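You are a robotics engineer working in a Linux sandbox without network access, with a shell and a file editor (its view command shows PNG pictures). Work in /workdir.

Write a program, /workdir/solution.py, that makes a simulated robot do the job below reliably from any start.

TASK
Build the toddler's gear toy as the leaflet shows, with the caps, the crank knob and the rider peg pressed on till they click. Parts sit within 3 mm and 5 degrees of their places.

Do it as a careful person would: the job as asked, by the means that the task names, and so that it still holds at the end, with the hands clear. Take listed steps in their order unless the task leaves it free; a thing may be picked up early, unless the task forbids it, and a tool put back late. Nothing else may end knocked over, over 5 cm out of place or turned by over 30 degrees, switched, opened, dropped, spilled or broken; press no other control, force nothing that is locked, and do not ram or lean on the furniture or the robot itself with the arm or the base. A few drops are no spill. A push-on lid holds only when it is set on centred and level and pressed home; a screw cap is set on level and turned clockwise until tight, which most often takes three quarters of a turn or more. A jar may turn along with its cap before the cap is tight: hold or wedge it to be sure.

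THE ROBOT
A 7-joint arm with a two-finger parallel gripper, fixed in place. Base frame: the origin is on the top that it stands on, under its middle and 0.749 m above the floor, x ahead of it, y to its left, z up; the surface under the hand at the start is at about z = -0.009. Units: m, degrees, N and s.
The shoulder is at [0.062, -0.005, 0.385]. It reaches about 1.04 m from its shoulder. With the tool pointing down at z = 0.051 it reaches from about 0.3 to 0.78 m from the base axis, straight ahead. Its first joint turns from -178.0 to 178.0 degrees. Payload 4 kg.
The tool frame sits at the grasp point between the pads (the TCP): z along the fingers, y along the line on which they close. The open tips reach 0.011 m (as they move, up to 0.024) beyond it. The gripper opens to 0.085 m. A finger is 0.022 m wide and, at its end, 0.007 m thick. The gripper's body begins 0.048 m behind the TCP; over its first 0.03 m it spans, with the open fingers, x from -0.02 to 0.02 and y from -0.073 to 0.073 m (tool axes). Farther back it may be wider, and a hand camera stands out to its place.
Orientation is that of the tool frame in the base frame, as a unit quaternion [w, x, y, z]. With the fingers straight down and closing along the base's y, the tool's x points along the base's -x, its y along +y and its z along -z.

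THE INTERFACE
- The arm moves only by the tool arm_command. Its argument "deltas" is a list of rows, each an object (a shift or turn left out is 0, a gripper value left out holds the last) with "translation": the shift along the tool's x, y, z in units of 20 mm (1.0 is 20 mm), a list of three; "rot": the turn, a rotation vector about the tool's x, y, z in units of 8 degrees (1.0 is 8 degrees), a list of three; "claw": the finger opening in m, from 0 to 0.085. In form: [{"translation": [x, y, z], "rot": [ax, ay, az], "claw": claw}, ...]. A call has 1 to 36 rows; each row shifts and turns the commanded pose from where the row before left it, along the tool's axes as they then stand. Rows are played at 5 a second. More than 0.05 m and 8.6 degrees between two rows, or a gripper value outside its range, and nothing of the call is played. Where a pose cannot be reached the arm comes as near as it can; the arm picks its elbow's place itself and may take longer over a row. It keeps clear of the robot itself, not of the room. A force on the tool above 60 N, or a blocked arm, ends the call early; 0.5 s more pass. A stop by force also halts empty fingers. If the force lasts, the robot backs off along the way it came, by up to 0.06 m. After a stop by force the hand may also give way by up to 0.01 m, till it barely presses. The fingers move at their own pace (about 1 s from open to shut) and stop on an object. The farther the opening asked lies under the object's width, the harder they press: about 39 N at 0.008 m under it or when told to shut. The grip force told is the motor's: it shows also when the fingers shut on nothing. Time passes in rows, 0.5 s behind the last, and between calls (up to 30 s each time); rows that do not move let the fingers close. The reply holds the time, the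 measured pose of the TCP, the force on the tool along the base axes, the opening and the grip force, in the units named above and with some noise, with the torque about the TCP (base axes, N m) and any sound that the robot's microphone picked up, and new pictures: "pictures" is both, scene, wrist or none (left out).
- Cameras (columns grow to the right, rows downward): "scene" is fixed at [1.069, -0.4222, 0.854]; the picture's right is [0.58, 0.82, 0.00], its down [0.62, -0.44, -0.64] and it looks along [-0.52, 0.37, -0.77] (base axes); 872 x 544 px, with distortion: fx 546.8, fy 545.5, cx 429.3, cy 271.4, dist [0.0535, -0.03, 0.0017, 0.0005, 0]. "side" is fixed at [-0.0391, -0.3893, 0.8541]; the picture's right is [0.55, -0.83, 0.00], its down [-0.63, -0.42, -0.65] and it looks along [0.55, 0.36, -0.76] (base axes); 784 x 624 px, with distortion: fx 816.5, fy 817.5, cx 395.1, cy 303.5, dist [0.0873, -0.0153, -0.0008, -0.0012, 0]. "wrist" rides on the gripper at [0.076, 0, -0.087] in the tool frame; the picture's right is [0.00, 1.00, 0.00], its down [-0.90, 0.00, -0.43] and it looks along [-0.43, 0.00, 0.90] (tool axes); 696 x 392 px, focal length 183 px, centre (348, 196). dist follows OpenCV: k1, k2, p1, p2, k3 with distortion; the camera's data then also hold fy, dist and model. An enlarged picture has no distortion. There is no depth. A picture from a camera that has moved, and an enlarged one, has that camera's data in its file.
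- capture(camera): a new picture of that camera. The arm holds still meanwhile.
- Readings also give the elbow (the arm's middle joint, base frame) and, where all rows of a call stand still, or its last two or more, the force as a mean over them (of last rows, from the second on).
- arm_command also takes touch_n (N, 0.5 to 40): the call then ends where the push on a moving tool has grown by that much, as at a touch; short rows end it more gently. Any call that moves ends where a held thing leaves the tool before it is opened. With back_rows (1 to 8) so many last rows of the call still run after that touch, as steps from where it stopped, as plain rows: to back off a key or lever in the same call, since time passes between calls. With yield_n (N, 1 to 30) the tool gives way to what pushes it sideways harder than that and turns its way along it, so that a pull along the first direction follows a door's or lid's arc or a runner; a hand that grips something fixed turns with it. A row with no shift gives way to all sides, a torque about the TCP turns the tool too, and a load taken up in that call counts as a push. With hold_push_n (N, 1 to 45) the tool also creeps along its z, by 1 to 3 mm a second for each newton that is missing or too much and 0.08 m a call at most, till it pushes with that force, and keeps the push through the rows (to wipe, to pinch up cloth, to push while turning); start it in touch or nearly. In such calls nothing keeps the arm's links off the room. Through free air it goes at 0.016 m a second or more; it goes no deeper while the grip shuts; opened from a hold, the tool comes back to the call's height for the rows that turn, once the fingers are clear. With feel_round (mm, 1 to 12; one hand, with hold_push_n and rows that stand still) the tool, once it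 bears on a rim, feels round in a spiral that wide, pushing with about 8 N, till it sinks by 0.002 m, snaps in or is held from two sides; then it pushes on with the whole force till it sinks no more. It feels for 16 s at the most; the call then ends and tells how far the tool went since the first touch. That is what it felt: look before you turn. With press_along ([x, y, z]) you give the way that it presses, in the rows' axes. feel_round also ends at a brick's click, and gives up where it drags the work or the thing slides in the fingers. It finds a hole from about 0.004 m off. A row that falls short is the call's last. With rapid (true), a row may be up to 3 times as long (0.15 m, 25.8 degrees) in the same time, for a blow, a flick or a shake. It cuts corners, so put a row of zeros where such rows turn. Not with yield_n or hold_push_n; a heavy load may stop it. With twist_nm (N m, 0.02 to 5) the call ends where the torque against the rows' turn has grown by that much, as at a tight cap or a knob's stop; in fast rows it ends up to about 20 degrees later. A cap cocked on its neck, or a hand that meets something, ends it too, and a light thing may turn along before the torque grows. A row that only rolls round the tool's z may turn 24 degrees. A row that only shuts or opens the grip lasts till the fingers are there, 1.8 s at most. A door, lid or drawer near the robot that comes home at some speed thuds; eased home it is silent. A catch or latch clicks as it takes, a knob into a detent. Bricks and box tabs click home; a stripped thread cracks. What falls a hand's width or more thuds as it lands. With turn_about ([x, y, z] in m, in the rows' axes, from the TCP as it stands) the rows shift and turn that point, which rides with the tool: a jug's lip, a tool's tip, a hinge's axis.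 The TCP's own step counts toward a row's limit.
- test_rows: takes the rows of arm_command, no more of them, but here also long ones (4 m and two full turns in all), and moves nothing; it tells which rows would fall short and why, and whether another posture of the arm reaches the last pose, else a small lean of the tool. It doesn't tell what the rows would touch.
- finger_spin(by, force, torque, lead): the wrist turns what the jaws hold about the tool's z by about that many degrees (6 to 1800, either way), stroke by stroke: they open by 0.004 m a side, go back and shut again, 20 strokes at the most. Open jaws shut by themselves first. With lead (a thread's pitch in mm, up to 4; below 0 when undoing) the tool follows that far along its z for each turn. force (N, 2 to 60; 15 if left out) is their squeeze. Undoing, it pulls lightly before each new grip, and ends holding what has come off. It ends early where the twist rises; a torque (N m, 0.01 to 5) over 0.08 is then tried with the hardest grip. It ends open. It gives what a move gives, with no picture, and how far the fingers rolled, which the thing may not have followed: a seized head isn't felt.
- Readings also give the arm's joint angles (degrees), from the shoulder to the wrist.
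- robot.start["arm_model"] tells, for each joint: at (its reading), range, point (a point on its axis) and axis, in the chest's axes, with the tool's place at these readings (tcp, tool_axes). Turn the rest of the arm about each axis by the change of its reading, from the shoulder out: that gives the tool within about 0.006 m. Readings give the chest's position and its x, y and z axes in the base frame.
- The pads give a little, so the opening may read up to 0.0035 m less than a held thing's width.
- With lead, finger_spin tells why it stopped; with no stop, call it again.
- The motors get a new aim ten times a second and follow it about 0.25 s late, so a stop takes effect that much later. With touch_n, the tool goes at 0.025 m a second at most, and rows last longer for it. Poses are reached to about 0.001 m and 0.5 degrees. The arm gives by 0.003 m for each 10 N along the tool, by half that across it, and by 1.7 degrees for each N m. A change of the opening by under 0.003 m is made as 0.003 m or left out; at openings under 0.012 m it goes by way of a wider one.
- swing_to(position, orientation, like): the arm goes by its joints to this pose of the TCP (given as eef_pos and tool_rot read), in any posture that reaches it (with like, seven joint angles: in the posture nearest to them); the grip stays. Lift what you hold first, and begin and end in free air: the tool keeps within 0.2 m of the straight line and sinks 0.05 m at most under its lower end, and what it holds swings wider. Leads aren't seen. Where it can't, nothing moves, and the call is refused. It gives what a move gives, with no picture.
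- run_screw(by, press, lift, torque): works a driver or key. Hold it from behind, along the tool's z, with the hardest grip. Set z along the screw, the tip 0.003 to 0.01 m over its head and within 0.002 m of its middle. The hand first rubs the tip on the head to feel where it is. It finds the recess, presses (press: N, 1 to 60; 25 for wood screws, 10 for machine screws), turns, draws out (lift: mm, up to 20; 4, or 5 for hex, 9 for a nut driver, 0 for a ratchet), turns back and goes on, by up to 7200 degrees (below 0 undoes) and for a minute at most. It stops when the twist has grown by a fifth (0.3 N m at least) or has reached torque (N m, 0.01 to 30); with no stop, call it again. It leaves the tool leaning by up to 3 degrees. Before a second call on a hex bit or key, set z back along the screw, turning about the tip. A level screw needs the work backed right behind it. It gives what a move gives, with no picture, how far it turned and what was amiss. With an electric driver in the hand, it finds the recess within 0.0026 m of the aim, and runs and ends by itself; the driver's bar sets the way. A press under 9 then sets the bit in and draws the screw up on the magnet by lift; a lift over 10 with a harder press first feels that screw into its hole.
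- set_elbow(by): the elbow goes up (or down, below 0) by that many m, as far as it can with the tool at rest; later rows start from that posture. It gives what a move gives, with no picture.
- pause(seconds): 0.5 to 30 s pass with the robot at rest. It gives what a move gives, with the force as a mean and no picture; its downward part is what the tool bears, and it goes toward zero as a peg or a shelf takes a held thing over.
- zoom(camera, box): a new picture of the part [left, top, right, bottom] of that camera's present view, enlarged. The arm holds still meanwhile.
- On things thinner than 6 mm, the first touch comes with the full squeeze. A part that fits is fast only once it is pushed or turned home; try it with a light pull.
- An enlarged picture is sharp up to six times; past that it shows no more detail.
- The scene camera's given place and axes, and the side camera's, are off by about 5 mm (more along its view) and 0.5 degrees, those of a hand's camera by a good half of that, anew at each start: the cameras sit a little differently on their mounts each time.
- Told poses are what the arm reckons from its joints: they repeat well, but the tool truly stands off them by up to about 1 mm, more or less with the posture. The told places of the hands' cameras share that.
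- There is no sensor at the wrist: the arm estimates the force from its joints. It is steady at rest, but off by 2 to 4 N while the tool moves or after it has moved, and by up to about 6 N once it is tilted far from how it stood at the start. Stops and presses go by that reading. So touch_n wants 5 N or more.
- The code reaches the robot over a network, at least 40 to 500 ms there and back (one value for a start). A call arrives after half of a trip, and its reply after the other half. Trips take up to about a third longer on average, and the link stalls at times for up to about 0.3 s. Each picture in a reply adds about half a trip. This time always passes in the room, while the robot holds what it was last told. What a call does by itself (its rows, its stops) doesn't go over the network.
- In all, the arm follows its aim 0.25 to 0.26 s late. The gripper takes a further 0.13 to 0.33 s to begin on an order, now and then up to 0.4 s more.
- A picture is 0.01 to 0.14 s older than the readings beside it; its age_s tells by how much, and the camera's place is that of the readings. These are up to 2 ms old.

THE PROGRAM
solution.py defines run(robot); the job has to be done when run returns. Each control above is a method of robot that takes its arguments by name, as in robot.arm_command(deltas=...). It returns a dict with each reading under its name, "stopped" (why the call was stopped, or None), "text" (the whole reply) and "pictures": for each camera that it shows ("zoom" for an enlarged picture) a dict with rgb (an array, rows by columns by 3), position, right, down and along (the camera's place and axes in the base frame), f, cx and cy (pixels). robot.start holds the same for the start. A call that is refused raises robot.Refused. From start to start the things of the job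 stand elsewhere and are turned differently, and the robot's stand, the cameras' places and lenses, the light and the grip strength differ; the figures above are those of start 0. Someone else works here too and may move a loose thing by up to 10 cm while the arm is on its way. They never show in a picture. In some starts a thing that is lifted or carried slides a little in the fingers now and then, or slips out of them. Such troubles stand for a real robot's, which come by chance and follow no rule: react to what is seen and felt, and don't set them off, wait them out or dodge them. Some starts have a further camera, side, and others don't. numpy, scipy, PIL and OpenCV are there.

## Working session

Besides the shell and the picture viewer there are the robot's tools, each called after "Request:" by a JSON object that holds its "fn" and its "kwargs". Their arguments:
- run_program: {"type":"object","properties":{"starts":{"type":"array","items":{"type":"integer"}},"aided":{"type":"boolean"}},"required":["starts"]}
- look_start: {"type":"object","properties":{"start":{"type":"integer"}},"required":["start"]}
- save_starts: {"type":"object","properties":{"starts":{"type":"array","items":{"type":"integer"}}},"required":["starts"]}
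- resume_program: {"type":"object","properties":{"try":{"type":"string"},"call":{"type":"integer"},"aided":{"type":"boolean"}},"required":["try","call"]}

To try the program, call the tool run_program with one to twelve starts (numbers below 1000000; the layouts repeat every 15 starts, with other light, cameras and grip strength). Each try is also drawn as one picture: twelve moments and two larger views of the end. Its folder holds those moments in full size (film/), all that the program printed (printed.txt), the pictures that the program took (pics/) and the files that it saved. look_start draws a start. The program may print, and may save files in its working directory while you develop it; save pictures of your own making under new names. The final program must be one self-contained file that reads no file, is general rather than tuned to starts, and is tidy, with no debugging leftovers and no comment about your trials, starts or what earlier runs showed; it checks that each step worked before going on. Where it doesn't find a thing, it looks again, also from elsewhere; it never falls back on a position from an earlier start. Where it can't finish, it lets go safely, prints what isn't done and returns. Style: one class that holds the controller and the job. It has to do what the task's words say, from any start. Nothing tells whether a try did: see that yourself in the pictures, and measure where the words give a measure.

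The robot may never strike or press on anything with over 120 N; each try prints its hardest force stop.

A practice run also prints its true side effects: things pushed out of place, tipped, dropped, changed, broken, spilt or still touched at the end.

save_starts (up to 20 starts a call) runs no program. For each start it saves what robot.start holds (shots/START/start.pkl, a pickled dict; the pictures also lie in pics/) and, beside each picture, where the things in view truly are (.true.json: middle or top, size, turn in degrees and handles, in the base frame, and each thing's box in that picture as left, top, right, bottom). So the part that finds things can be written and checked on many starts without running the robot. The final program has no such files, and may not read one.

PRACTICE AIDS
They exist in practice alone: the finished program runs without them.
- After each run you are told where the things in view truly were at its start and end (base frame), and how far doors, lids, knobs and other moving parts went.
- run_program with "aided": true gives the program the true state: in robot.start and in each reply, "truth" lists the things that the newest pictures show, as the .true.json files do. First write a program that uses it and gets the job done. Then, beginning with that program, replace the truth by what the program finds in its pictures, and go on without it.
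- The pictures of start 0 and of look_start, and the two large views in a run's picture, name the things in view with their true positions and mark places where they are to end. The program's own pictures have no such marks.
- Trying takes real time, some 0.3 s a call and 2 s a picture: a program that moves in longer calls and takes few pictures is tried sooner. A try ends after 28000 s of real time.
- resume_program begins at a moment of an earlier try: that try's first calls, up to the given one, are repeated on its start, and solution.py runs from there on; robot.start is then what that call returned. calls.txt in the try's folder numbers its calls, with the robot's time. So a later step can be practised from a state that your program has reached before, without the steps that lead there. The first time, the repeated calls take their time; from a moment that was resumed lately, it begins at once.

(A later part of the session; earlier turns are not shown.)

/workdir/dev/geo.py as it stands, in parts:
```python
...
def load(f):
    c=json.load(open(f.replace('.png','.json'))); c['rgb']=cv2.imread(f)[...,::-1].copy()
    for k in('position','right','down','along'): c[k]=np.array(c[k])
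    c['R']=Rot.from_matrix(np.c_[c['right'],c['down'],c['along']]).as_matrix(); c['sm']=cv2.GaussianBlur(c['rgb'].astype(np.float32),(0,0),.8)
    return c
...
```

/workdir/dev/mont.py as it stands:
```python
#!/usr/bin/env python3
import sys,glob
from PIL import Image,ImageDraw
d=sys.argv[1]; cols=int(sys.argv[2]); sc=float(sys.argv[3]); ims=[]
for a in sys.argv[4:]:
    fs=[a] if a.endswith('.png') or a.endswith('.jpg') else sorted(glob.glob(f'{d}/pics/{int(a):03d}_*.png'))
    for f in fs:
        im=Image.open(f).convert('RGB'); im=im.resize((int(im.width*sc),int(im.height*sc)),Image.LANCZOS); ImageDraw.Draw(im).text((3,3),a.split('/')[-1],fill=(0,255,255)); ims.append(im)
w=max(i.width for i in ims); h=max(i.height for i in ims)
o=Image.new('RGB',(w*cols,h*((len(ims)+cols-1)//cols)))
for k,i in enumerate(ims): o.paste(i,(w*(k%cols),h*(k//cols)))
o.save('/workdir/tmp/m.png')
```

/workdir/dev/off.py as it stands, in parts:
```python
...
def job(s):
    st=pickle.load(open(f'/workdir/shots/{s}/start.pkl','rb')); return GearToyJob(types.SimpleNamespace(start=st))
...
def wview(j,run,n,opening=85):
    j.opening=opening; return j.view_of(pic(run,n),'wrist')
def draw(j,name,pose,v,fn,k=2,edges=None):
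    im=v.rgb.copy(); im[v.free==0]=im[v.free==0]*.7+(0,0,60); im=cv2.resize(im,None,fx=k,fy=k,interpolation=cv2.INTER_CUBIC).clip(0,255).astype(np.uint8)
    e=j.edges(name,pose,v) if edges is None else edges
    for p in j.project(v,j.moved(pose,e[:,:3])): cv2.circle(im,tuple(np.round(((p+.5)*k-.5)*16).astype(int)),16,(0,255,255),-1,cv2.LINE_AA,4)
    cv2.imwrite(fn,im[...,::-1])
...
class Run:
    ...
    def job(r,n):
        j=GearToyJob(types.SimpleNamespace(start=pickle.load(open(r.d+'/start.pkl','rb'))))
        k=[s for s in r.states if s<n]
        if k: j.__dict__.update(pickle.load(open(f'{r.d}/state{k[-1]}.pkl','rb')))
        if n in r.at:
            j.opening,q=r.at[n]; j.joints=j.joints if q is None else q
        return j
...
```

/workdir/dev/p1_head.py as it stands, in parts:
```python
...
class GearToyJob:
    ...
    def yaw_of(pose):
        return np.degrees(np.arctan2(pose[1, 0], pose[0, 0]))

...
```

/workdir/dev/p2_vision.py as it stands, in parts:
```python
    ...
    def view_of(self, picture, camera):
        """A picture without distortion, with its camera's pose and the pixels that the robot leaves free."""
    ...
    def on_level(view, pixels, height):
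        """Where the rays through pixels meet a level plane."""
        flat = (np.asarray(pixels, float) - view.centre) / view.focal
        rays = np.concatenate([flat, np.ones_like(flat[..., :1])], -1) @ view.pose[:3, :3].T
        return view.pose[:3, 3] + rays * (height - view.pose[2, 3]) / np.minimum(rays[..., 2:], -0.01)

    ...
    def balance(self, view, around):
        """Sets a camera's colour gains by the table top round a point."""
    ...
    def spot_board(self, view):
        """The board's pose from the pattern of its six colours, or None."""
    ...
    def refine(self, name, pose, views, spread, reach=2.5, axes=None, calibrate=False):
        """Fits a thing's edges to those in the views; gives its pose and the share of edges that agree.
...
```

View /workdir/tmp/m.png

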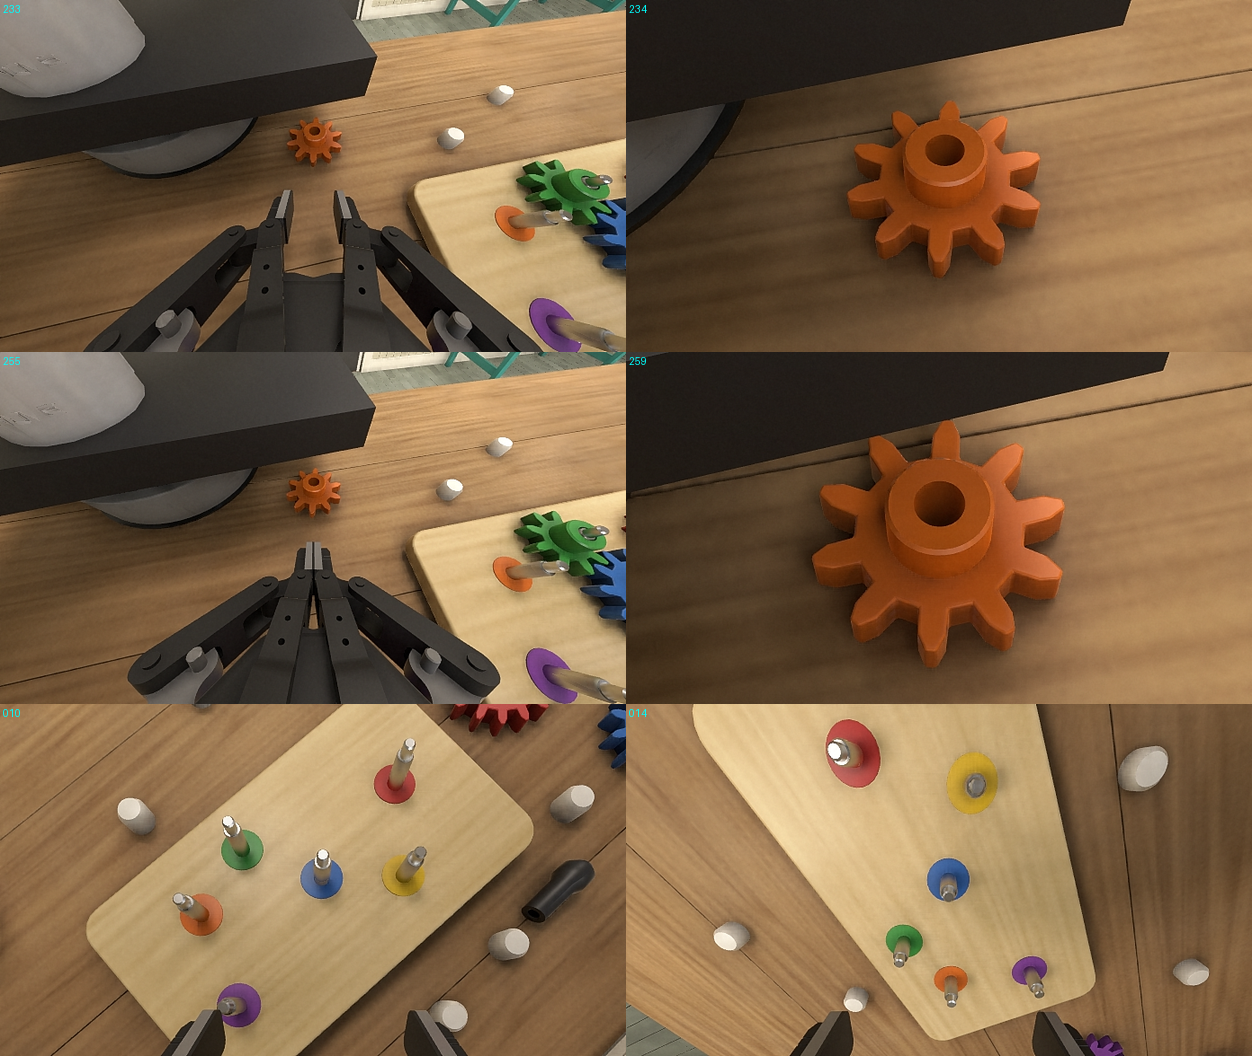

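```bash
cd /workdir; python3 - <<'E'
import json,glob
import numpy as np
d=json.load(open(glob.glob('/workdir/shots/14/pics/*scene*.true.json')[0])); print(json.dumps(d)[:600])
E
cat runs/034_start209/pics/014_zoom.json; cat dev/t_off.py | head -40
```

```text
{"time_s": 0.0, "things": [{"name": "gear board", "centre": [0.566, 0.139, 0.018], "size": [0.315, 0.182, 0.056], "yaw": -138.0, "tilt": 0, "foot_top_z": [-0.01, 0.046], "box": [322, 216, 510, 370]}, {"name": "toy gear", "centre": [0.723, 0.326, 0.003], "size": [0.106, 0.106, 0.025], "yaw": 134.0, "tilt": 0, "foot_top_z": [-0.01, 0.015], "box": [287, 352, 352, 414]}, {"name": "toy gear", "centre": [0.754, 0.456, 0.003], "size": [0.058, 0.058, 0.025], "yaw": 37.0, "tilt": 0, "foot_top_z": [-0.01, 0.015], "box": [270, 442, 308, 481]}, {"name": "toy gear", "centre": [0.85, 0.272, 0.003], "size": 
{"position": [0.3306, 0.458, 0.2205], "right": [0.8677, -0.497, -0.0033], "down": [-0.402, -0.7058, 0.5833], "along": [-0.2923, -0.5048, -0.8123], "f": 306.6, "cx": 351.3, "cy": 299.7, "age_s": 0.047}import sys,pickle,json,glob,time,types
exec(open('p1_head.py').read()+open('p2_vision.py').read()+open('p3_arm.py').read())
from c1 import name as tname
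np.set_printoptions(precision=1,suppress=True,linewidth=200)
for s in map(int,sys.argv[1:]):
    st=pickle.load(open(f'../shots/{s}/start.pkl','rb')); j=GearToyJob(types.SimpleNamespace(start=st)); t0=time.time()
    th={}
    for f in glob.glob(f'../shots/{s}/pics/*.true.json'):
        for t in json.load(open(f))['things']: th[tuple(t['centre'])]=t
    th=list(th.values()); get=lambda n:[t for t in th if tname(t)==n]
    for cam in ('scene','side','wrist'):
        if cam!='wrist': j.leaflet=None
        v=j.view_of(st['pictures'][cam],cam); tb=get('board')[0]
        j.balance(v,j.on_level(v,v.centre,0) if cam!='wrist' else np.array(tb['centre'])*[1e3,1e3,0])
        b=j.spot_board(v); out=f'{s} {cam}: '
        out+='NO BOARD' if b is None else f"board {b[:2,3]-np.array(tb['centre'][:2])*1e3} {j.wrapped(j.yaw_of(b)-tb['yaw']):.1f}"
        j.board=b if b is not None else j.shift(*np.array(tb['centre'][:2])*1e3,16)@j.turn(2,tb['yaw'])
        if cam!='wrist':
            j.leaflet=j.spot_leaflet([v]); r=inv(j.board)@j.leaflet; out+=f' leaf {r[:2,3]} {j.yaw_of(r):.0f}'
            if get('leaflet'): out+=f" err {norm(j.leaflet[:2,3]-np.array(get('leaflet')[0]['centre'][:2])*1e3):.0f}"
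            v.free=j.free_pixels(v)
        for p in j.PEGS.values(): j.hide(v,'peg',j.board@j.shift(*p))
        im=v.rgb.copy(); im[v.free==0]*=.5; low=[]
        for n in [*j.TEETH,'cap','knob','rider']:
            P=j.spot(n,v); T=get(n); used=set()
            for p in P:
                d=[norm(j.middle(n,p.pose)[:2]-np.array(t['centre'][:2])*1e3) for t in T]; k=int(np.argmin(d))
                cv2.drawContours(im,cv2.findContours(j.silhouette(n,p.pose,v),0,1)[0],-1,(0,255,255),1)
                if d[k]>28: out+=f' FALSE {n} {p.overlap:.2f}{"B" if j.on_board(p.pose[:3,3]) else ""}'
                else:
                    used.add(k); low.append((round(p.overlap,2),n))
                    if n in('knob','rider') and (abs(j.lean_of(p.pose)-T[k]['tilt'])>20 or T[k]['tilt']>20 and abs(j.wrapped(np.degrees(np.arctan2(-p.pose[1,2],-p.pose[0,2]))-T[k]['yaw']))>20): out+=f' pose({n})'
            for k,t in enumerate(T):
                if k not in used and j.shows(v,np.array(t['centre'])*1e3+j.circle(20,0,8)[:,:3]).all(): out+=f' MISS {n}'
        print(out,*(min(low) if low else []))
        cv2.imwrite(f'../tmp/det_{s}_{cam}.png',im[...,::-1].clip(0,255).astype(np.uint8))
print(time.time()-t0)
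```

Request:
{"fn": "save_starts", "kwargs": {"starts": [209,44,59,74,89,119,134,149,164,179,194,224,239,254,269,284,299,314,329,344]}}

```text
shots/209: start.pkl, pics/000_scene.true.json, pics/000_wrist.true.json, pics/000_side.true.json
shots/44: start.pkl, pics/000_scene.true.json, pics/000_wrist.true.json, pics/000_side.true.json
shots/59: start.pkl, pics/000_scene.true.json, pics/000_wrist.true.json, pics/000_side.true.json
shots/74: start.pkl, pics/000_scene.true.json, pics/000_wrist.true.json, pics/000_side.true.json
shots/89: start.pkl, pics/000_scene.true.json, pics/000_wrist.true.json, pics/000_side.true.json
shots/119: start.pkl, pics/000_scene.true.json, pics/000_wrist.true.json, pics/000_side.true.json
shots/134: start.pkl, pics/000_scene.true.json, pics/000_wrist.true.json, pics/000_side.true.json
shots/149: start.pkl, pics/000_scene.true.json, pics/000_wrist.true.json, pics/000_side.true.json
shots/164: start.pkl, pics/000_scene.true.json, pics/000_wrist.true.json, pics/000_side.true.json
shots/179: start.pkl, pics/000_scene.true.json, pics/000_wrist.true.json, pics/000_side.true.json
shots/194: start.pkl, pics/000_scene.true.json, pics/000_wrist.true.json, pics/000_side.true.json
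shots/224: start.pkl, pics/000_scene.true.json, pics/000_wrist.true.json, pics/000_side.true.json
shots/239: start.pkl, pics/000_scene.true.json, pics/000_wrist.true.json, pics/000_side.true.json
shots/254: start.pkl, pics/000_scene.true.json, pics/000_wrist.true.json, pics/000_side.true.json
shots/269: start.pkl, pics/000_scene.true.json, pics/000_wrist.true.json, pics/000_side.true.json
shots/284: start.pkl, pics/000_scene.true.json, pics/000_wrist.true.json, pics/000_side.true.json
shots/299: start.pkl, pics/000_scene.true.json, pics/000_wrist.true.json, pics/000_side.true.json
shots/314: start.pkl, pics/000_scene.true.json, pics/000_wrist.true.json, pics/000_side.true.json
shots/329: start.pkl, pics/000_scene.true.json, pics/000_wrist.true.json, pics/000_side.true.json
shots/344: start.pkl, pics/000_scene.true.json, pics/000_wrist.true.json, pics/000_side.true.json
```

```bash
cd /workdir/dev; cat c1.py | head -20; python3 - <<'E'
import json,glob
import numpy as np
from c1 import name as tname
for s in [14,29,209, 44, 59, 74, 89, 119, 134, 149, 164, 179, 194, 224, 239, 254, 269, 284, 299, 314, 329, 344]:
    th={}
    for f in glob.glob(f'../shots/{s}/pics/*.true.json'):
        for t in json.load(open(f))['things']: th[tuple(t['centre'])]=t
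    th=list(th.values()); get=lambda n:[t for t in th if tname(t)==n]
    b=get('board')[0]; a=np.radians(b['yaw']); R=np.array([[np.cos(a),np.sin(a)],[-np.sin(a),np.cos(a)]])
    print(s,b['centre'],b['yaw'],'base in board',(R@-np.array(b['centre'][:2])).round(3),[t['centre'] for t in get('orange')], [(R@(np.array(t['centre'][:2])-b['centre'][:2])).round(3) for t in get('orange')])
E
```

```text
import json,glob,numpy as np,cv2
np.set_printoptions(precision=2,suppress=True,linewidth=200)
GN={106:'red',58:'yellow',82:'blue',62:'green',70:'orange',94:'purple'}
def name(t): return GN[round(t['size'][0]*1e3)] if t['name']=='toy gear' else {'peg cap':'cap','crank knob':'knob','rider peg':'rider','gear board':'board','leaflet':'leaflet'}[t['name']]
if __name__=='__main__':
    D={}; 
    for s in range(35):
        for cam in('scene','side','wrist'):
            im=cv2.imread(f'../shots/{s}/pics/000_{cam}.png')[...,::-1].astype(float)
            th=json.load(open(f'../shots/{s}/pics/000_{cam}.true.json'))['things']; cols=[];ring=[]
            for t in [t for t in th if 'box' in t]:
                l,u,r,b=t['box']; n=name(t); w,h=r-l,b-u
                if min(w,h)<7 or l<6 or u<6: continue
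                k=.3; px=im[int(u+k*h):int(b-k*h)+1,int(l+k*w):int(r-k*w)+1].reshape(-1,3); c=np.median(px,0)
                o=im[u-5:b+6,l-5:r+6]; e=np.vstack([o[0],o[-1],o[:,0],o[:,-1]]); e=np.median(e,0)
                if n not in('leaflet',): ring.append(e)
                cols.append((n,c,e))
            if len(ring)<4: continue
            tab=np.median(np.array(ring)/np.sum(ring,1)[:,None],0); g=np.array([.46,.335,.205])/tab
            D.setdefault('tab',[]).append(np.r_[tab,np.median(np.sum(ring,1))/3,0,0])
14 [0.566, 0.139, 0.018] -138.0 base in board [ 0.51 -0.28] [[0.274, 0.108, 0.003]] [array([ 0.24, -0.17])]
29 [0.566, 0.139, 0.02] -138.0 base in board [ 0.51 -0.28] [[0.274, 0.108, 0.004]] [array([ 0.24, -0.17])]
209 [0.297, 0.399, 0.026] -93.0 base in board [ 0.41 -0.28] [[0.112, 0.17, 0.011]] [array([ 0.24, -0.17])]
44 [0.492, 0.072, 0.024] -138.0 base in board [ 0.41 -0.28] [[0.2, 0.041, 0.008]] [array([ 0.24, -0.17])]
59 [0.297, 0.399, 0.027] -93.0 base in board [ 0.41 -0.28] [[0.112, 0.17, 0.012]] [array([ 0.24, -0.17])]
74 [0.566, 0.139, 0.019] -138.0 base in board [ 0.51 -0.28] [[0.274, 0.108, 0.003]] [array([ 0.24, -0.17])]
89 [0.297, 0.399, 0.028] -93.0 base in board [ 0.41 -0.28] [[0.112, 0.17, 0.012]] [array([ 0.24, -0.17])]
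119 [0.297, 0.399, 0.028] -93.0 base in board [ 0.41 -0.28] [[0.112, 0.17, 0.012]] [array([ 0.24, -0.17])]
134 [0.297, 0.399, 0.027] -93.0 base in board [ 0.41 -0.28] [[0.112, 0.17, 0.011]] [array([ 0.24, -0.17])]
149 [0.566, 0.139, 0.019] -138.0 base in board [ 0.51 -0.28] [[0.274, 0.108, 0.003]] [array([ 0.24, -0.17])]
164 [0.566, 0.139, 0.022] -138.0 base in board [ 0.51 -0.28] [[0.274, 0.108, 0.006]] [array([ 0.24, -0.17])]
179 [0.566, 0.139, 0.022] -138.0 base in board [ 0.51 -0.28] [[0.274, 0.108, 0.006]] [array([ 0.24, -0.17])]
194 [0.297, 0.399, 0.028] -93.0 base in board [ 0.41 -0.28] [[0.112, 0.17, 0.012]] [array([ 0.24, -0.17])]
224 [0.566, 0.139, 0.023] -138.0 base in board [ 0.51 -0.28] [[0.274, 0.108, 0.007]] [array([ 0.24, -0.17])]
239 [0.566, 0.139, 0.021] -138.0 base in board [ 0.51 -0.28] [[0.274, 0.108, 0.005]] [array([ 0.24, -0.17])]
254 [0.566, 0.139, 0.02] -138.0 base in board [ 0.51 -0.28] [[0.274, 0.108, 0.005]] [array([ 0.24, -0.17])]
269 [0.566, 0.139, 0.023] -138.0 base in board [ 0.51 -0.28] [[0.274, 0.108, 0.008]] [array([ 0.24, -0.17])]
284 [0.566, 0.139, 0.02] -138.0 base in board [ 0.51 -0.28] [[0.274, 0.108, 0.005]] [array([ 0.24, -0.17])]
299 [0.566, 0.139, 0.023] -138.0 base in board [ 0.51 -0.28] [[0.274, 0.108, 0.007]] [array([ 0.24, -0.17])]
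314 [0.463, -0.103, 0.028] -48.0 base in board [-0.39 -0.28] [[0.494, -0.395, 0.013]] [array([ 0.24, -0.17])]
329 [0.566, 0.139, 0.023] -138.0 base in board [ 0.51 -0.28] [[0.274, 0.108, 0.007]] [array([ 0.24, -0.17])]
344 [0.297, 0.399, 0.026] -93.0 base in board [ 0.41 -0.28] [[0.112, 0.17, 0.01]] [array([ 0.24, -0.17])]
```

Request:
{"fn": "save_starts", "kwargs": {"starts": [400,401,402,403,405,406,407,408,409,410,411,412,413,414,415,416,417,418,420,421]}}

```text
shots/400: start.pkl, pics/000_scene.true.json, pics/000_wrist.true.json, pics/000_side.true.json
shots/401: start.pkl, pics/000_scene.true.json, pics/000_wrist.true.json, pics/000_side.true.json
shots/402: start.pkl, pics/000_scene.true.json, pics/000_wrist.true.json, pics/000_side.true.json
shots/403: start.pkl, pics/000_scene.true.json, pics/000_wrist.true.json, pics/000_side.true.json
shots/405: start.pkl, pics/000_scene.true.json, pics/000_wrist.true.json, pics/000_side.true.json
shots/406: start.pkl, pics/000_scene.true.json, pics/000_wrist.true.json, pics/000_side.true.json
shots/407: start.pkl, pics/000_scene.true.json, pics/000_wrist.true.json, pics/000_side.true.json
shots/408: start.pkl, pics/000_scene.true.json, pics/000_wrist.true.json, pics/000_side.true.json
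shots/409: start.pkl, pics/000_scene.true.json, pics/000_wrist.true.json, pics/000_side.true.json
shots/410: start.pkl, pics/000_scene.true.json, pics/000_wrist.true.json, pics/000_side.true.json
shots/411: start.pkl, pics/000_scene.true.json, pics/000_wrist.true.json, pics/000_side.true.json
shots/412: start.pkl, pics/000_scene.true.json, pics/000_wrist.true.json, pics/000_side.true.json
shots/413: start.pkl, pics/000_scene.true.json, pics/000_wrist.true.json, pics/000_side.true.json
shots/414: start.pkl, pics/000_scene.true.json, pics/000_wrist.true.json, pics/000_side.true.json
shots/415: start.pkl, pics/000_scene.true.json, pics/000_wrist.true.json, pics/000_side.true.json
shots/416: start.pkl, pics/000_scene.true.json, pics/000_wrist.true.json, pics/000_side.true.json
shots/417: start.pkl, pics/000_scene.true.json, pics/000_wrist.true.json, pics/000_side.true.json
shots/418: start.pkl, pics/000_scene.true.json, pics/000_wrist.true.json, pics/000_side.true.json
shots/420: start.pkl, pics/000_scene.true.json, pics/000_wrist.true.json, pics/000_side.true.json
shots/421: start.pkl, pics/000_scene.true.json, pics/000_wrist.true.json, pics/000_side.true.json
```

Request:
{"fn": "save_starts", "kwargs": {"starts": [422,423,424,425,426,427,428,429,430,431,432,433,435,436,437,438,439,440,441,442]}}

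```text
shots/422: start.pkl, pics/000_scene.true.json, pics/000_wrist.true.json, pics/000_side.true.json
shots/423: start.pkl, pics/000_scene.true.json, pics/000_wrist.true.json, pics/000_side.true.json
shots/424: start.pkl, pics/000_scene.true.json, pics/000_wrist.true.json, pics/000_side.true.json
shots/425: start.pkl, pics/000_scene.true.json, pics/000_wrist.true.json, pics/000_side.true.json
shots/426: start.pkl, pics/000_scene.true.json, pics/000_wrist.true.json, pics/000_side.true.json
shots/427: start.pkl, pics/000_scene.true.json, pics/000_wrist.true.json, pics/000_side.true.json
shots/428: start.pkl, pics/000_scene.true.json, pics/000_wrist.true.json, pics/000_side.true.json
shots/429: start.pkl, pics/000_scene.true.json, pics/000_wrist.true.json, pics/000_side.true.json
shots/430: start.pkl, pics/000_scene.true.json, pics/000_wrist.true.json, pics/000_side.true.json
shots/431: start.pkl, pics/000_scene.true.json, pics/000_wrist.true.json, pics/000_side.true.json
shots/432: start.pkl, pics/000_scene.true.json, pics/000_wrist.true.json, pics/000_side.true.json
shots/433: start.pkl, pics/000_scene.true.json, pics/000_wrist.true.json, pics/000_side.true.json
shots/435: start.pkl, pics/000_scene.true.json, pics/000_wrist.true.json, pics/000_side.true.json
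shots/436: start.pkl, pics/000_scene.true.json, pics/000_wrist.true.json, pics/000_side.true.json
shots/437: start.pkl, pics/000_scene.true.json, pics/000_wrist.true.json, pics/000_side.true.json
shots/438: start.pkl, pics/000_scene.true.json, pics/000_wrist.true.json, pics/000_side.true.json
shots/439: start.pkl, pics/000_scene.true.json, pics/000_wrist.true.json, pics/000_side.true.json
shots/440: start.pkl, pics/000_scene.true.json, pics/000_wrist.true.json, pics/000_side.true.json
shots/441: start.pkl, pics/000_scene.true.json, pics/000_wrist.true.json, pics/000_side.true.json
shots/442: start.pkl, pics/000_scene.true.json, pics/000_wrist.true.json, pics/000_side.true.json
```

Request:
{"fn": "save_starts", "kwargs": {"starts": [443,444,445,446,447,448,450,451,452,453,454,455,456,457,458,459,460,461,462,463]}}

```text
shots/443: start.pkl, pics/000_scene.true.json, pics/000_wrist.true.json, pics/000_side.true.json
shots/444: start.pkl, pics/000_scene.true.json, pics/000_wrist.true.json, pics/000_side.true.json
shots/445: start.pkl, pics/000_scene.true.json, pics/000_wrist.true.json, pics/000_side.true.json
shots/446: start.pkl, pics/000_scene.true.json, pics/000_wrist.true.json, pics/000_side.true.json
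shots/447: start.pkl, pics/000_scene.true.json, pics/000_wrist.true.json, pics/000_side.true.json
shots/448: start.pkl, pics/000_scene.true.json, pics/000_wrist.true.json, pics/000_side.true.json
shots/450: start.pkl, pics/000_scene.true.json, pics/000_wrist.true.json, pics/000_side.true.json
shots/451: start.pkl, pics/000_scene.true.json, pics/000_wrist.true.json, pics/000_side.true.json
shots/452: start.pkl, pics/000_scene.true.json, pics/000_wrist.true.json, pics/000_side.true.json
shots/453: start.pkl, pics/000_scene.true.json, pics/000_wrist.true.json, pics/000_side.true.json
shots/454: start.pkl, pics/000_scene.true.json, pics/000_wrist.true.json, pics/000_side.true.json
shots/455: start.pkl, pics/000_scene.true.json, pics/000_wrist.true.json, pics/000_side.true.json
shots/456: start.pkl, pics/000_scene.true.json, pics/000_wrist.true.json, pics/000_side.true.json
shots/457: start.pkl, pics/000_scene.true.json, pics/000_wrist.true.json, pics/000_side.true.json
shots/458: start.pkl, pics/000_scene.true.json, pics/000_wrist.true.json, pics/000_side.true.json
shots/459: start.pkl, pics/000_scene.true.json, pics/000_wrist.true.json, pics/000_side.true.json
shots/460: start.pkl, pics/000_scene.true.json, pics/000_wrist.true.json, pics/000_side.true.json
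shots/461: start.pkl, pics/000_scene.true.json, pics/000_wrist.true.json, pics/000_side.true.json
shots/462: start.pkl, pics/000_scene.true.json, pics/000_wrist.true.json, pics/000_side.true.json
shots/463: start.pkl, pics/000_scene.true.json, pics/000_wrist.true.json, pics/000_side.true.json
```

Request:
{"fn": "save_starts", "kwargs": {"starts": [465,466,467,468,469,470,471,472,473,474,475,476,477,478,480,481,482,483,484,485]}}

```text
shots/465: start.pkl, pics/000_scene.true.json, pics/000_wrist.true.json, pics/000_side.true.json
shots/466: start.pkl, pics/000_scene.true.json, pics/000_wrist.true.json, pics/000_side.true.json
shots/467: start.pkl, pics/000_scene.true.json, pics/000_wrist.true.json, pics/000_side.true.json
shots/468: start.pkl, pics/000_scene.true.json, pics/000_wrist.true.json, pics/000_side.true.json
shots/469: start.pkl, pics/000_scene.true.json, pics/000_wrist.true.json, pics/000_side.true.json
shots/470: start.pkl, pics/000_scene.true.json, pics/000_wrist.true.json, pics/000_side.true.json
shots/471: start.pkl, pics/000_scene.true.json, pics/000_wrist.true.json, pics/000_side.true.json
shots/472: start.pkl, pics/000_scene.true.json, pics/000_wrist.true.json, pics/000_side.true.json
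shots/473: start.pkl, pics/000_scene.true.json, pics/000_wrist.true.json, pics/000_side.true.json
shots/474: start.pkl, pics/000_scene.true.json, pics/000_wrist.true.json, pics/000_side.true.json
shots/475: start.pkl, pics/000_scene.true.json, pics/000_wrist.true.json, pics/000_side.true.json
shots/476: start.pkl, pics/000_scene.true.json, pics/000_wrist.true.json, pics/000_side.true.json
shots/477: start.pkl, pics/000_scene.true.json, pics/000_wrist.true.json, pics/000_side.true.json
shots/478: start.pkl, pics/000_scene.true.json, pics/000_wrist.true.json, pics/000_side.true.json
shots/480: start.pkl, pics/000_scene.true.json, pics/000_wrist.true.json, pics/000_side.true.json
shots/481: start.pkl, pics/000_scene.true.json, pics/000_wrist.true.json, pics/000_side.true.json
shots/482: start.pkl, pics/000_scene.true.json, pics/000_wrist.true.json, pics/000_side.true.json
shots/483: start.pkl, pics/000_scene.true.json, pics/000_wrist.true.json, pics/000_side.true.json
shots/484: start.pkl, pics/000_scene.true.json, pics/000_wrist.true.json, pics/000_side.true.json
shots/485: start.pkl, pics/000_scene.true.json, pics/000_wrist.true.json, pics/000_side.true.json
```

Request:
{"fn": "save_starts", "kwargs": {"starts": [486,487,488,489,490,491,492,493,495,496,497,498,499,500,501,502,503,504,505,506]}}

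```text
shots/486: start.pkl, pics/000_scene.true.json, pics/000_wrist.true.json, pics/000_side.true.json
shots/487: start.pkl, pics/000_scene.true.json, pics/000_wrist.true.json, pics/000_side.true.json
shots/488: start.pkl, pics/000_scene.true.json, pics/000_wrist.true.json, pics/000_side.true.json
shots/489: start.pkl, pics/000_scene.true.json, pics/000_wrist.true.json, pics/000_side.true.json
shots/490: start.pkl, pics/000_scene.true.json, pics/000_wrist.true.json, pics/000_side.true.json
shots/491: start.pkl, pics/000_scene.true.json, pics/000_wrist.true.json, pics/000_side.true.json
shots/492: start.pkl, pics/000_scene.true.json, pics/000_wrist.true.json, pics/000_side.true.json
shots/493: start.pkl, pics/000_scene.true.json, pics/000_wrist.true.json, pics/000_side.true.json
shots/495: start.pkl, pics/000_scene.true.json, pics/000_wrist.true.json, pics/000_side.true.json
shots/496: start.pkl, pics/000_scene.true.json, pics/000_wrist.true.json, pics/000_side.true.json
shots/497: start.pkl, pics/000_scene.true.json, pics/000_wrist.true.json, pics/000_side.true.json
shots/498: start.pkl, pics/000_scene.true.json, pics/000_wrist.true.json, pics/000_side.true.json
shots/499: start.pkl, pics/000_scene.true.json, pics/000_wrist.true.json, pics/000_side.true.json
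shots/500: start.pkl, pics/000_scene.true.json, pics/000_wrist.true.json, pics/000_side.true.json
shots/501: start.pkl, pics/000_scene.true.json, pics/000_wrist.true.json, pics/000_side.true.json
shots/502: start.pkl, pics/000_scene.true.json, pics/000_wrist.true.json, pics/000_side.true.json
shots/503: start.pkl, pics/000_scene.true.json, pics/000_wrist.true.json, pics/000_side.true.json
shots/504: start.pkl, pics/000_scene.true.json, pics/000_wrist.true.json, pics/000_side.true.json
shots/505: start.pkl, pics/000_scene.true.json, pics/000_wrist.true.json, pics/000_side.true.json
shots/506: start.pkl, pics/000_scene.true.json, pics/000_wrist.true.json, pics/000_side.true.json
```

Request:
{"fn": "save_starts", "kwargs": {"starts": [507,508,510,511,512,513,514,515,516,517,518,519,520,521,522,523,525,526,527,528]}}

```text
shots/507: start.pkl, pics/000_scene.true.json, pics/000_wrist.true.json, pics/000_side.true.json
shots/508: start.pkl, pics/000_scene.true.json, pics/000_wrist.true.json, pics/000_side.true.json
shots/510: start.pkl, pics/000_scene.true.json, pics/000_wrist.true.json, pics/000_side.true.json
shots/511: start.pkl, pics/000_scene.true.json, pics/000_wrist.true.json, pics/000_side.true.json
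shots/512: start.pkl, pics/000_scene.true.json, pics/000_wrist.true.json, pics/000_side.true.json
shots/513: start.pkl, pics/000_scene.true.json, pics/000_wrist.true.json, pics/000_side.true.json
shots/514: start.pkl, pics/000_scene.true.json, pics/000_wrist.true.json, pics/000_side.true.json
shots/515: start.pkl, pics/000_scene.true.json, pics/000_wrist.true.json, pics/000_side.true.json
shots/516: start.pkl, pics/000_scene.true.json, pics/000_wrist.true.json, pics/000_side.true.json
shots/517: start.pkl, pics/000_scene.true.json, pics/000_wrist.true.json, pics/000_side.true.json
shots/518: start.pkl, pics/000_scene.true.json, pics/000_wrist.true.json, pics/000_side.true.json
shots/519: start.pkl, pics/000_scene.true.json, pics/000_wrist.true.json, pics/000_side.true.json
shots/520: start.pkl, pics/000_scene.true.json, pics/000_wrist.true.json, pics/000_side.true.json
shots/521: start.pkl, pics/000_scene.true.json, pics/000_wrist.true.json, pics/000_side.true.json
shots/522: start.pkl, pics/000_scene.true.json, pics/000_wrist.true.json, pics/000_side.true.json
shots/523: start.pkl, pics/000_scene.true.json, pics/000_wrist.true.json, pics/000_side.true.json
shots/525: start.pkl, pics/000_scene.true.json, pics/000_wrist.true.json, pics/000_side.true.json
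shots/526: start.pkl, pics/000_scene.true.json, pics/000_wrist.true.json, pics/000_side.true.json
shots/527: start.pkl, pics/000_scene.true.json, pics/000_wrist.true.json, pics/000_side.true.json
shots/528: start.pkl, pics/000_scene.true.json, pics/000_wrist.true.json, pics/000_side.true.json
```

Request:
{"fn": "save_starts", "kwargs": {"starts": [529,530,531,532,533,534,535,536,537,538,540,541,542,543,544,545,546,547,548,549]}}

```text
shots/529: start.pkl, pics/000_scene.true.json, pics/000_wrist.true.json, pics/000_side.true.json
shots/530: start.pkl, pics/000_scene.true.json, pics/000_wrist.true.json, pics/000_side.true.json
shots/531: start.pkl, pics/000_scene.true.json, pics/000_wrist.true.json, pics/000_side.true.json
shots/532: start.pkl, pics/000_scene.true.json, pics/000_wrist.true.json, pics/000_side.true.json
shots/533: start.pkl, pics/000_scene.true.json, pics/000_wrist.true.json, pics/000_side.true.json
shots/534: start.pkl, pics/000_scene.true.json, pics/000_wrist.true.json, pics/000_side.true.json
shots/535: start.pkl, pics/000_scene.true.json, pics/000_wrist.true.json, pics/000_side.true.json
shots/536: start.pkl, pics/000_scene.true.json, pics/000_wrist.true.json, pics/000_side.true.json
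shots/537: start.pkl, pics/000_scene.true.json, pics/000_wrist.true.json, pics/000_side.true.json
shots/538: start.pkl, pics/000_scene.true.json, pics/000_wrist.true.json, pics/000_side.true.json
shots/540: start.pkl, pics/000_scene.true.json, pics/000_wrist.true.json, pics/000_side.true.json
shots/541: start.pkl, pics/000_scene.true.json, pics/000_wrist.true.json, pics/000_side.true.json
shots/542: start.pkl, pics/000_scene.true.json, pics/000_wrist.true.json, pics/000_side.true.json
shots/543: start.pkl, pics/000_scene.true.json, pics/000_wrist.true.json, pics/000_side.true.json
shots/544: start.pkl, pics/000_scene.true.json, pics/000_wrist.true.json, pics/000_side.true.json
shots/545: start.pkl, pics/000_scene.true.json, pics/000_wrist.true.json, pics/000_side.true.json
shots/546: start.pkl, pics/000_scene.true.json, pics/000_wrist.true.json, pics/000_side.true.json
shots/547: start.pkl, pics/000_scene.true.json, pics/000_wrist.true.json, pics/000_side.true.json
shots/548: start.pkl, pics/000_scene.true.json, pics/000_wrist.true.json, pics/000_side.true.json
shots/549: start.pkl, pics/000_scene.true.json, pics/000_wrist.true.json, pics/000_side.true.json
```

Request:
{"fn": "save_starts", "kwargs": {"starts": [550,551,552,553,555,556,557,558,559,560,561,562,563,564,565,566,567,568,570,571]}}

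```text
shots/550: start.pkl, pics/000_scene.true.json, pics/000_wrist.true.json, pics/000_side.true.json
shots/551: start.pkl, pics/000_scene.true.json, pics/000_wrist.true.json, pics/000_side.true.json
shots/552: start.pkl, pics/000_scene.true.json, pics/000_wrist.true.json, pics/000_side.true.json
shots/553: start.pkl, pics/000_scene.true.json, pics/000_wrist.true.json, pics/000_side.true.json
shots/555: start.pkl, pics/000_scene.true.json, pics/000_wrist.true.json, pics/000_side.true.json
shots/556: start.pkl, pics/000_scene.true.json, pics/000_wrist.true.json, pics/000_side.true.json
shots/557: start.pkl, pics/000_scene.true.json, pics/000_wrist.true.json, pics/000_side.true.json
shots/558: start.pkl, pics/000_scene.true.json, pics/000_wrist.true.json, pics/000_side.true.json
shots/559: start.pkl, pics/000_scene.true.json, pics/000_wrist.true.json, pics/000_side.true.json
shots/560: start.pkl, pics/000_scene.true.json, pics/000_wrist.true.json, pics/000_side.true.json
shots/561: start.pkl, pics/000_scene.true.json, pics/000_wrist.true.json, pics/000_side.true.json
shots/562: start.pkl, pics/000_scene.true.json, pics/000_wrist.true.json, pics/000_side.true.json
shots/563: start.pkl, pics/000_scene.true.json, pics/000_wrist.true.json, pics/000_side.true.json
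shots/564: start.pkl, pics/000_scene.true.json, pics/000_wrist.true.json, pics/000_side.true.json
shots/565: start.pkl, pics/000_scene.true.json, pics/000_wrist.true.json, pics/000_side.true.json
shots/566: start.pkl, pics/000_scene.true.json, pics/000_wrist.true.json, pics/000_side.true.json
shots/567: start.pkl, pics/000_scene.true.json, pics/000_wrist.true.json, pics/000_side.true.json
shots/568: start.pkl, pics/000_scene.true.json, pics/000_wrist.true.json, pics/000_side.true.json
shots/570: start.pkl, pics/000_scene.true.json, pics/000_wrist.true.json, pics/000_side.true.json
shots/571: start.pkl, pics/000_scene.true.json, pics/000_wrist.true.json, pics/000_side.true.json
```

```bash
cd /workdir/dev; cat > stands.py <<'E'
import json,glob,os,pickle
import numpy as np
from c1 import name as tname
def things(s):
    th={}
    for f in glob.glob(f'/workdir/shots/{s}/pics/*.true.json'):
        for t in json.load(open(f))['things']: th[tuple(t['centre'])]=t
    return list(th.values())
def stands():
    G={}
    for s in sorted(int(d) for d in os.listdir('/workdir/shots')):
        th=things(s); b=[t for t in th if tname(t)=='board'][0]
        G.setdefault((s%15,round(b['centre'][0],2),round(b['centre'][1],2),b['yaw']),[]).append(s)
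    return G
if __name__=='__main__':
    G=stands(); print(len(G))
    for k in sorted(G):
        th=things(G[k][0]); P=[t for t in th if tname(t) not in('board','leaflet')]
        def plate(t):
            x,y=np.array(t['centre'][:2])*1e3; d=np.array([abs(x)-121,abs(y-44)-175]); return np.linalg.norm(np.maximum(d,0))+min(d.max(),0)
        n=min(P,key=plate); f=max(P,key=lambda t:np.hypot(t['centre'][0]-.062,t['centre'][1]))
        print(k,G[k][:4],len(G[k]),len(P),'near',tname(n),n['centre'][:2],round(plate(n)),'far',tname(f),round(np.hypot(f['centre'][0]-.062,f['centre'][1]),2))
E
python3 stands.py; nproc
```

```text
20
(0, 0.53, 0.04, -13.0) [0, 15, 30, 405] 15 14 near knob [0.176, 0.271] 76 far orange 0.87
(1, 0.49, 0.27, -127.0) [1, 16, 31, 406] 15 14 near green [0.188, 0.252] 75 far knob 0.85
(2, 0.46, 0.26, -125.0) [2, 17, 497, 512] 4 14 near rider [0.154, -0.016] 33 far yellow 0.88
(2, 0.47, 0.26, -125.0) [32, 407, 422, 437] 10 14 near rider [0.154, -0.016] 33 far yellow 0.88
(3, 0.45, 0.29, 10.0) [3, 18, 33, 408] 14 14 near yellow [0.037, 0.257] 38 far orange 0.93
(4, 0.48, -0.03, -35.0) [4, 19, 34, 409] 14 14 near yellow [0.172, 0.22] 51 far green 0.76
(5, 0.5, -0.08, -34.0) [5, 20, 410, 425] 13 14 near yellow [0.216, -0.066] 95 far green 0.86
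(6, 0.37, -0.16, -57.0) [6, 21, 411, 426] 13 14 near yellow [0.181, 0.042] 60 far green 0.72
(7, 0.43, 0.24, -124.0) [7, 22, 412, 427] 13 14 near green [0.166, 0.002] 45 far knob 0.88
(8, 0.23, -0.23, -89.0) [8, 23, 413, 428] 13 14 near cap [0.046, -0.192] 61 far green 0.54
(9, 0.4, 0.0, -35.0) [9, 24, 414, 429] 13 14 near yellow [0.128, 0.232] 15 far purple 0.74
(10, 0.49, 0.1, -7.0) [415, 460, 505, 550] 4 14 near red [0.206, 0.048] 85 far orange 0.85
(10, 0.5, 0.2, -7.0) [10, 25, 400, 430] 10 14 near red [0.214, 0.147] 93 far orange 0.88
(11, 0.4, -0.12, -168.0) [11, 26, 401, 416] 14 14 near rider [0.174, -0.042] 53 far cap 0.75
(12, 0.34, 0.38, -94.0) [12, 27, 402, 417] 14 14 near green [0.195, -0.04] 74 far blue 0.78
(13, 0.46, -0.13, -55.0) [13, 28, 403, 418] 14 14 near yellow [0.178, 0.026] 57 far orange 0.8
(14, 0.3, 0.4, -93.0) [59, 89, 119, 134] 7 14 near orange [0.112, 0.17] -9 far blue 0.77
(14, 0.46, -0.1, -48.0) [314] 1 14 near yellow [0.146, 0.085] 25 far rider 0.84
(14, 0.49, 0.07, -138.0) [44] 1 14 near green [0.138, -0.207] 78 far blue 0.74
(14, 0.57, 0.14, -138.0) [14, 29, 74, 149] 13 14 near green [0.213, -0.14] 92 far blue 0.83
2
```

```bash
cd /workdir/dev; cat > /tmp/t1.py <<'E'
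exec(open('/workdir/dev/off.py').read())
R='034_start209'
for ids in ((6,7,10,14),(50,51,57,63),(69,70,73,77,81)):
    j=job(209)
    v=j.view_of(j.lenses['scene'],'scene'); j.balance(v,j.on_level(v,v.centre,j.table)); j.board=j.spot_board(v)
    w=wview(j,R,ids[0]); j.balance(w,j.board[:3,3]-(0,0,21.5)); j.board=j.spot_board(w); views=[]
    for n in ids[1:]:
        views.append(wview(j,R,n))
        b,s=j.refine('board',j.board,views,(6,6,6,.05,.05,2),6,calibrate=len(views)>1)
        print(n,round(s,2),b[:3,3],round(j.yaw_of(b),2),j.mounts['wrist'][:3,3],Rotation.from_matrix(j.mounts['wrist'][:3,:3]).as_rotvec(degrees=True), views[-1].told[:3,3])
        if n==14: draw(j,'board',b,views[-1],'/workdir/tmp/a.png',1)
        j.board=b
        if n==10:
            draw(j,'board',b,wview(j,R,14),'/workdir/tmp/b.png',1)
E
python3 /tmp/t1.py; cd /workdir; python3 dev/mont.py . 2 1 tmp/b.png tmp/a.png; grep -h "ready" runs/03[3]*/log.txt runs/029*/log.txt | grep -v sup | sed -E 's/.*mount (\[[^]]*\]).*/\1/' | tr '\n' ' '; echo; for d in runs/033* runs/029*; do grep -h get_ready $d/log.txt | grep -o "sup [0-9.]*" | cut -c5- | tr '\n' ' '; echo -n "| "; done
```

```text
7 0.96 [298.4  401.47  11.84] -93.24 [0. 0. 0.] [0. 0. 0.] [270.3 377.1 232.3]
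10 0.95 [298.06 402.85  12.73] -93.29 [ 2.21  0.74 -0.78] [ 0.08 -0.19 -0.05] [359.6 341.9 211.8]
14 0.73 [297.87 401.97  14.35] -93.28 [ 1.57  1.29 -2.36] [ 0.14 -0.22 -0.06] [330.6 458.  220.5]
51 0.93 [298.4  401.26  11.76] -93.27 [0. 0. 0.] [0. 0. 0.] [271.6 374.9 228.5]
57 0.94 [298.67 402.06  12.19] -93.25 [ 1.56  1.4  -0.47] [ 0.15 -0.19 -0.11] [359.3 341.5 212.1]
63 0.74 [298.44 401.04  14.1 ] -93.25 [ 0.77  2.12 -2.25] [ 0.25 -0.22 -0.12] [330.4 457.3 220.1]
70 0.95 [294.52 400.71  11.69] -93.26 [0. 0. 0.] [0. 0. 0.] [303.3 354.8 228.5]
73 0.95 [297.57 400.14  11.82] -93.2 [-2.21 -0.61 -0.53] [ 0.15 -0.13 -0.13] [283.5 399.7 229. ]
77 0.96 [296.62 399.26  20.41] -92.9 [-1.03  2.31 -8.57] [ 0.08 -0.07 -0.42] [329.7 454.6 220. ]
81 0.96 [296.72 399.28  20.04] -92.89 [-0.84  1.97 -8.26] [ 0.06 -0.12 -0.45] [331.8 365.2 232.6]
[5 6]     get_ready/look_at/travel [540.8 171.1 146.6] sl 0 F [ 2.25 -1.11 -0.96] o 85.2 g 0.2    [9 11]     get_ready/look_at/travel [496.   98.1 107.1] sl 30 F [-0.82  0.89 -0.74] o 85.2 g 0.0    [12 20]     get_ready/look_at/travel [473.1 188.1 154.8] sl 10 F [-0.15  0.71 -1.55] o 85.2 g 0.1    [15 30]     get_ready/look_at/travel [442.9 295.8 105.3] sl 30 F [ 0.78 -0.27 -3.13] o 85.2 g 0.0    [-4.3   1.83  3.14] [3 4]     get_ready/look_at/travel [437.  -92.1 146.5] sl 0 F [ 0.59 -0.54  0.92] o 85.2 g 0.0    [8 14]     get_ready/look_at/travel [401.1   4.7  80.5] sl 40 F [-0.22 -0.89  2.14] o 85.2 g 0.0    [12 24]     get_ready/look_at/travel [ 376.4 -111.4  150.4] sl 10 F [ 0.54 -0.97  0.56] o 85.2 g 0.1    [16 34]     get_ready/look_at/travel [ 346.9 -211.5  103.4] sl 30 F [ 1.05 -0.5   0.35] o 85.2 g 0.1    [ 0.41  0.89 -3.09] [4 3]     get_ready/look_at/travel [389.2 373.6 146.6] sl 0 F [0.78 0.23 0.49] o 85.2 g 0.1    [8 8]     get_ready/look_at/travel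 [390.5 290.  105.2] sl 30 F [-1.06 -1.7  -0.21] o 85.2 g 0.1    [11 16]     get_ready/look_at/travel [323.9 358.5 153.1] sl 10 F [ 0.67 -0.11 -0.42] o 85.2 g 0.0    [14 25]     get_ready/look_at/travel [258.  427.8 119.9] sl 20 F [ 1.72 -0.83  1.32] o 85.2 g 0.1    [-1.18 -0.63  2.95] [3 4]     get_ready/look_at/travel [ 486.9 -169.4  146.8] sl 0 F [ 0.42 -0.23 -0.02] o 85.2 g 0.2    [7 8]     get_ready/look_at/travel [ 413.3 -229.   106.3] sl 30 F [-0.04  0.42 -0.65] o 85.2 g 0.1    [10 18]     get_ready/look_at/travel [ 438.4 -128.2  154.1] sl 10 F [-0.47 -0.8  -2.15] o 85.2 g 0.1    [13 27]     get_ready/look_at/travel [490.4 -30.4 107.6] sl 30 F [-1.31 -0.73  0.63] o 85.2 g 0.1    [-4.04 -2.04 -1.97] [4 5]     get_ready/look_at/travel [585.7 188.2 146.4] sl 0 F [ 0.94 -0.16 -1.62] o 85.2 g 0.1    [8 10]     get_ready/look_at/travel [511.  232.6  94.4] sl 30 F [ 3.23 -0.3  -0.84] o 85.2 g 0.1    [11 20]     get_ready/look_at/travel [541.9 132.2 145. ] sl 10 F [ 0.58  1.19 -1.76] o 85.2 g 0.0    [14 29]     get_ready/look_at/travel [565.7  30.6  99.5] sl 30 F [1.69 1.04 0.01] o 85.2 g 0.1    [-0.31  2.8  -4.2 ] [4 5]     get_ready/look_at/travel [567.7  54.5 146.9] sl 0 F [ 1.37 -0.59 -1.66] o 85.1 g 0.2    [8 10]     get_ready/look_at/travel [504.1 139.9  99.6] sl 30 F [ 3.35  0.25 -0.58] o 85.1 g 0.0    [11 19]     get_ready/look_at/travel [508.6  34.1 150.7] sl 10 F [ 1.55 -1.77 -0.2 ] o 85.1 g 0.1    [14 29]     get_ready/look_at/travel [504.9 -70.1 106.3] sl 30 F [2.48 0.74 0.01] o 85.1 g 0.0    [-0.5   0.86 -6.13] [3 4]     get_ready/look_at/travel [533.5 252.1 146.1] sl 0 F [-0.39  0.62  1.07] o 85.1 g 0.3    [7 10]     get_ready/look_at/travel [523.2 165.  112.2] sl 30 F [-0.59  2.66  1.05] o 85.1 g 0.1    [12 19]     get_ready/look_at/travel [560.  289.6 154.9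] sl 0 F [0.57 0.81 1.17] o 85.1 g 0.1    [16 24]     get_ready/look_at/travel [554.1 191.8 112.6] sl 30 F [-2.01  2.07  1.59] o 85.1 g 0.0    [19 34]     get_ready/look_at/travel [500.2 280.6 159.7] sl 10 F [0.18 0.85 0.19] o 85.1 g 0.0    [22 44]     get_ready/look_at/travel [448.  371.7 106.3] sl 30 F [0.89 1.42 0.37] o 85.1 g 0.0    [-1.64 -4.23  4.35] [4 5]     get_ready/look_at/travel [512.8 247.6 146.4] sl 0 F [0.13 1.13 1.9 ] o 85.1 g 0.0    [8 10]     get_ready/look_at/travel [491.7 157.3 102.2] sl 30 F [-0.71  1.06  0.01] o 85.1 g 0.1    [11 20]     get_ready/look_at/travel [441.2 249.3 151. ] sl 10 F [ 0.46 -0.07  0.82] o 85.1 g 0.0    [14 30]     get_ready/look_at/travel [387.7 339.3 102.1] sl 30 F [ 1.09 -0.19  0.64] o 85.1 g 0.0    [ 0.93 -0.44 -0.82] [3 4]     get_ready/look_at/travel [505.6 284.8 146.3] sl 0 F [-0.47 -0.56  0.58] o 85.1 g 0.0    [7 9]     get_ready/look_at/travel [481.  188.6  97.5] sl 30 F [-0.54  1.32  0.18] o 85.1 g 0.0    [10 19]     get_ready/look_at/travel [432.1 280.8 147.8] sl 10 F [-0.4   0.06 -0.49] o 85.1 g 0.1    [13 28]     get_ready/look_at/travel [377.  369.3 102.6] sl 30 F [-0.29  1.76 -1.4 ] o 85.1 g 0.1    [ 0.36  1.88 -4.3 ] [4 5]     get_ready/look_at/travel [511.    9.6 146.2] sl 0 F [-1.81 -0.02 -0.22] o 85.1 g 0.1    [8 11]     get_ready/look_at/travel [457.8  71.6 105.3] sl 30 F [-2.11  0.73 -0.49] o 85.1 g 0.1    [11 21]     get_ready/look_at/travel [458.9 -35.  154.3] sl 10 F [ 0.84 -1.3  -1.44] o 85.1 g 0.0    [14 31]     get_ready/look_at/travel [ 457.  -138.8  107.6] sl 30 F [-1.19 -2.07 -1.38] o 85.1 g 0.1    [ 0.74 -1.45 -2.45] [4 5]     get_ready/look_at/travel [ 531.9 -122.4  146.5] sl 0 F [-1.09  0.91  0.62] o 85.3 g 0.1    [8 9]     get_ready/look_at/travel [ 447.7 -179.2  103.7] sl 30 F [-2.23  0.82  0.14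] o 85.3 g 0.0    [11 19]     get_ready/look_at/travel [474.3 -74.4 151.3] sl 10 F [-1.64 -0.37  0.92] o 85.3 g 0.0    [14 28]     get_ready/look_at/travel [498.4  27.3 104.6] sl 30 F [-1.31  0.31  2.15] o 85.3 g 0.1    [-0.79 -4.59 -3.24] [4 6]     get_ready/look_at/travel [ 380.6 -208.7  146.1] sl 0 F [-0.14  0.09 -0.25] o 85.3 g 0.0    [9 17]     get_ready/look_at/travel [ 290.4 -237.4   97.8] sl 30 F [-1.67 -2.36 -0.59] o 85.3 g 0.1    [20 41]     get_ready/look_at/travel [ 330.7 -157.5  140.2] sl 0 F [-0.93  1.34 -0.04] o 85.3 g 0.2    [25 51]     get_ready/look_at/travel [312.1 -71.2  98. ] sl 30 F [0.25 1.83 0.15] o 85.3 g 0.1    [29 60]     get_ready/look_at/travel [ 264.2 -156.2  146.3] sl 10 F [-1.03  0.94 -0.49] o 85.3 g 0.1    [34 71]     get_ready/look_at/travel [ 205.9 -251.5   98.6] sl 30 F [-2.47 -0.52  0.14] o 85.3 g 0.0    [ 0.67 -0.42 -1.88] [ 0.22 -0.73 -0.01] [-2.19 -0.47 -5.74] [-0.48 -1.37  5.56] [-1.42  0.24 -2.57] [-1.78  3.27  2.82] [-2.32 -0.04 -4.89] [-0.72  2.06 -3.58] [-1.3   1.33  4.1 ] [-0.12  1.99 -0.31] 
0.97 0.96 0.97 0.97 | 0.96 0.96 0.95 0.96 | 0.94 0.96 0.96 0.95 | 0.91 0.93 0.94 0.95 | 0.95 0.97 0.96 0.96 | 0.95 0.96 0.96 0.97 | 0.94 0.54 0.95 0.95 0.95 0.94 | 0.96 0.97 0.96 0.97 | 0.97 0.96 0.97 0.97 | 0.91 0.94 0.95 0.96 | 0.97 0.95 0.96 0.97 | 0.99 0.56 0.96 0.96 0.97 0.97 | 0.95 0.96 0.96 0.96 | 0.95 0.96 0.97 0.97 | 0.95 0.95 0.96 0.97 | 0.96 0.97 0.97 0.97 | 0.95 0.94 0.95 0.95 | 0.94 0.94 0.96 0.96 | 0.96 0.96 0.96 0.96 | 0.94 0.95 0.95 0.95 | 0.94 0.95 0.95 0.95 | 
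```

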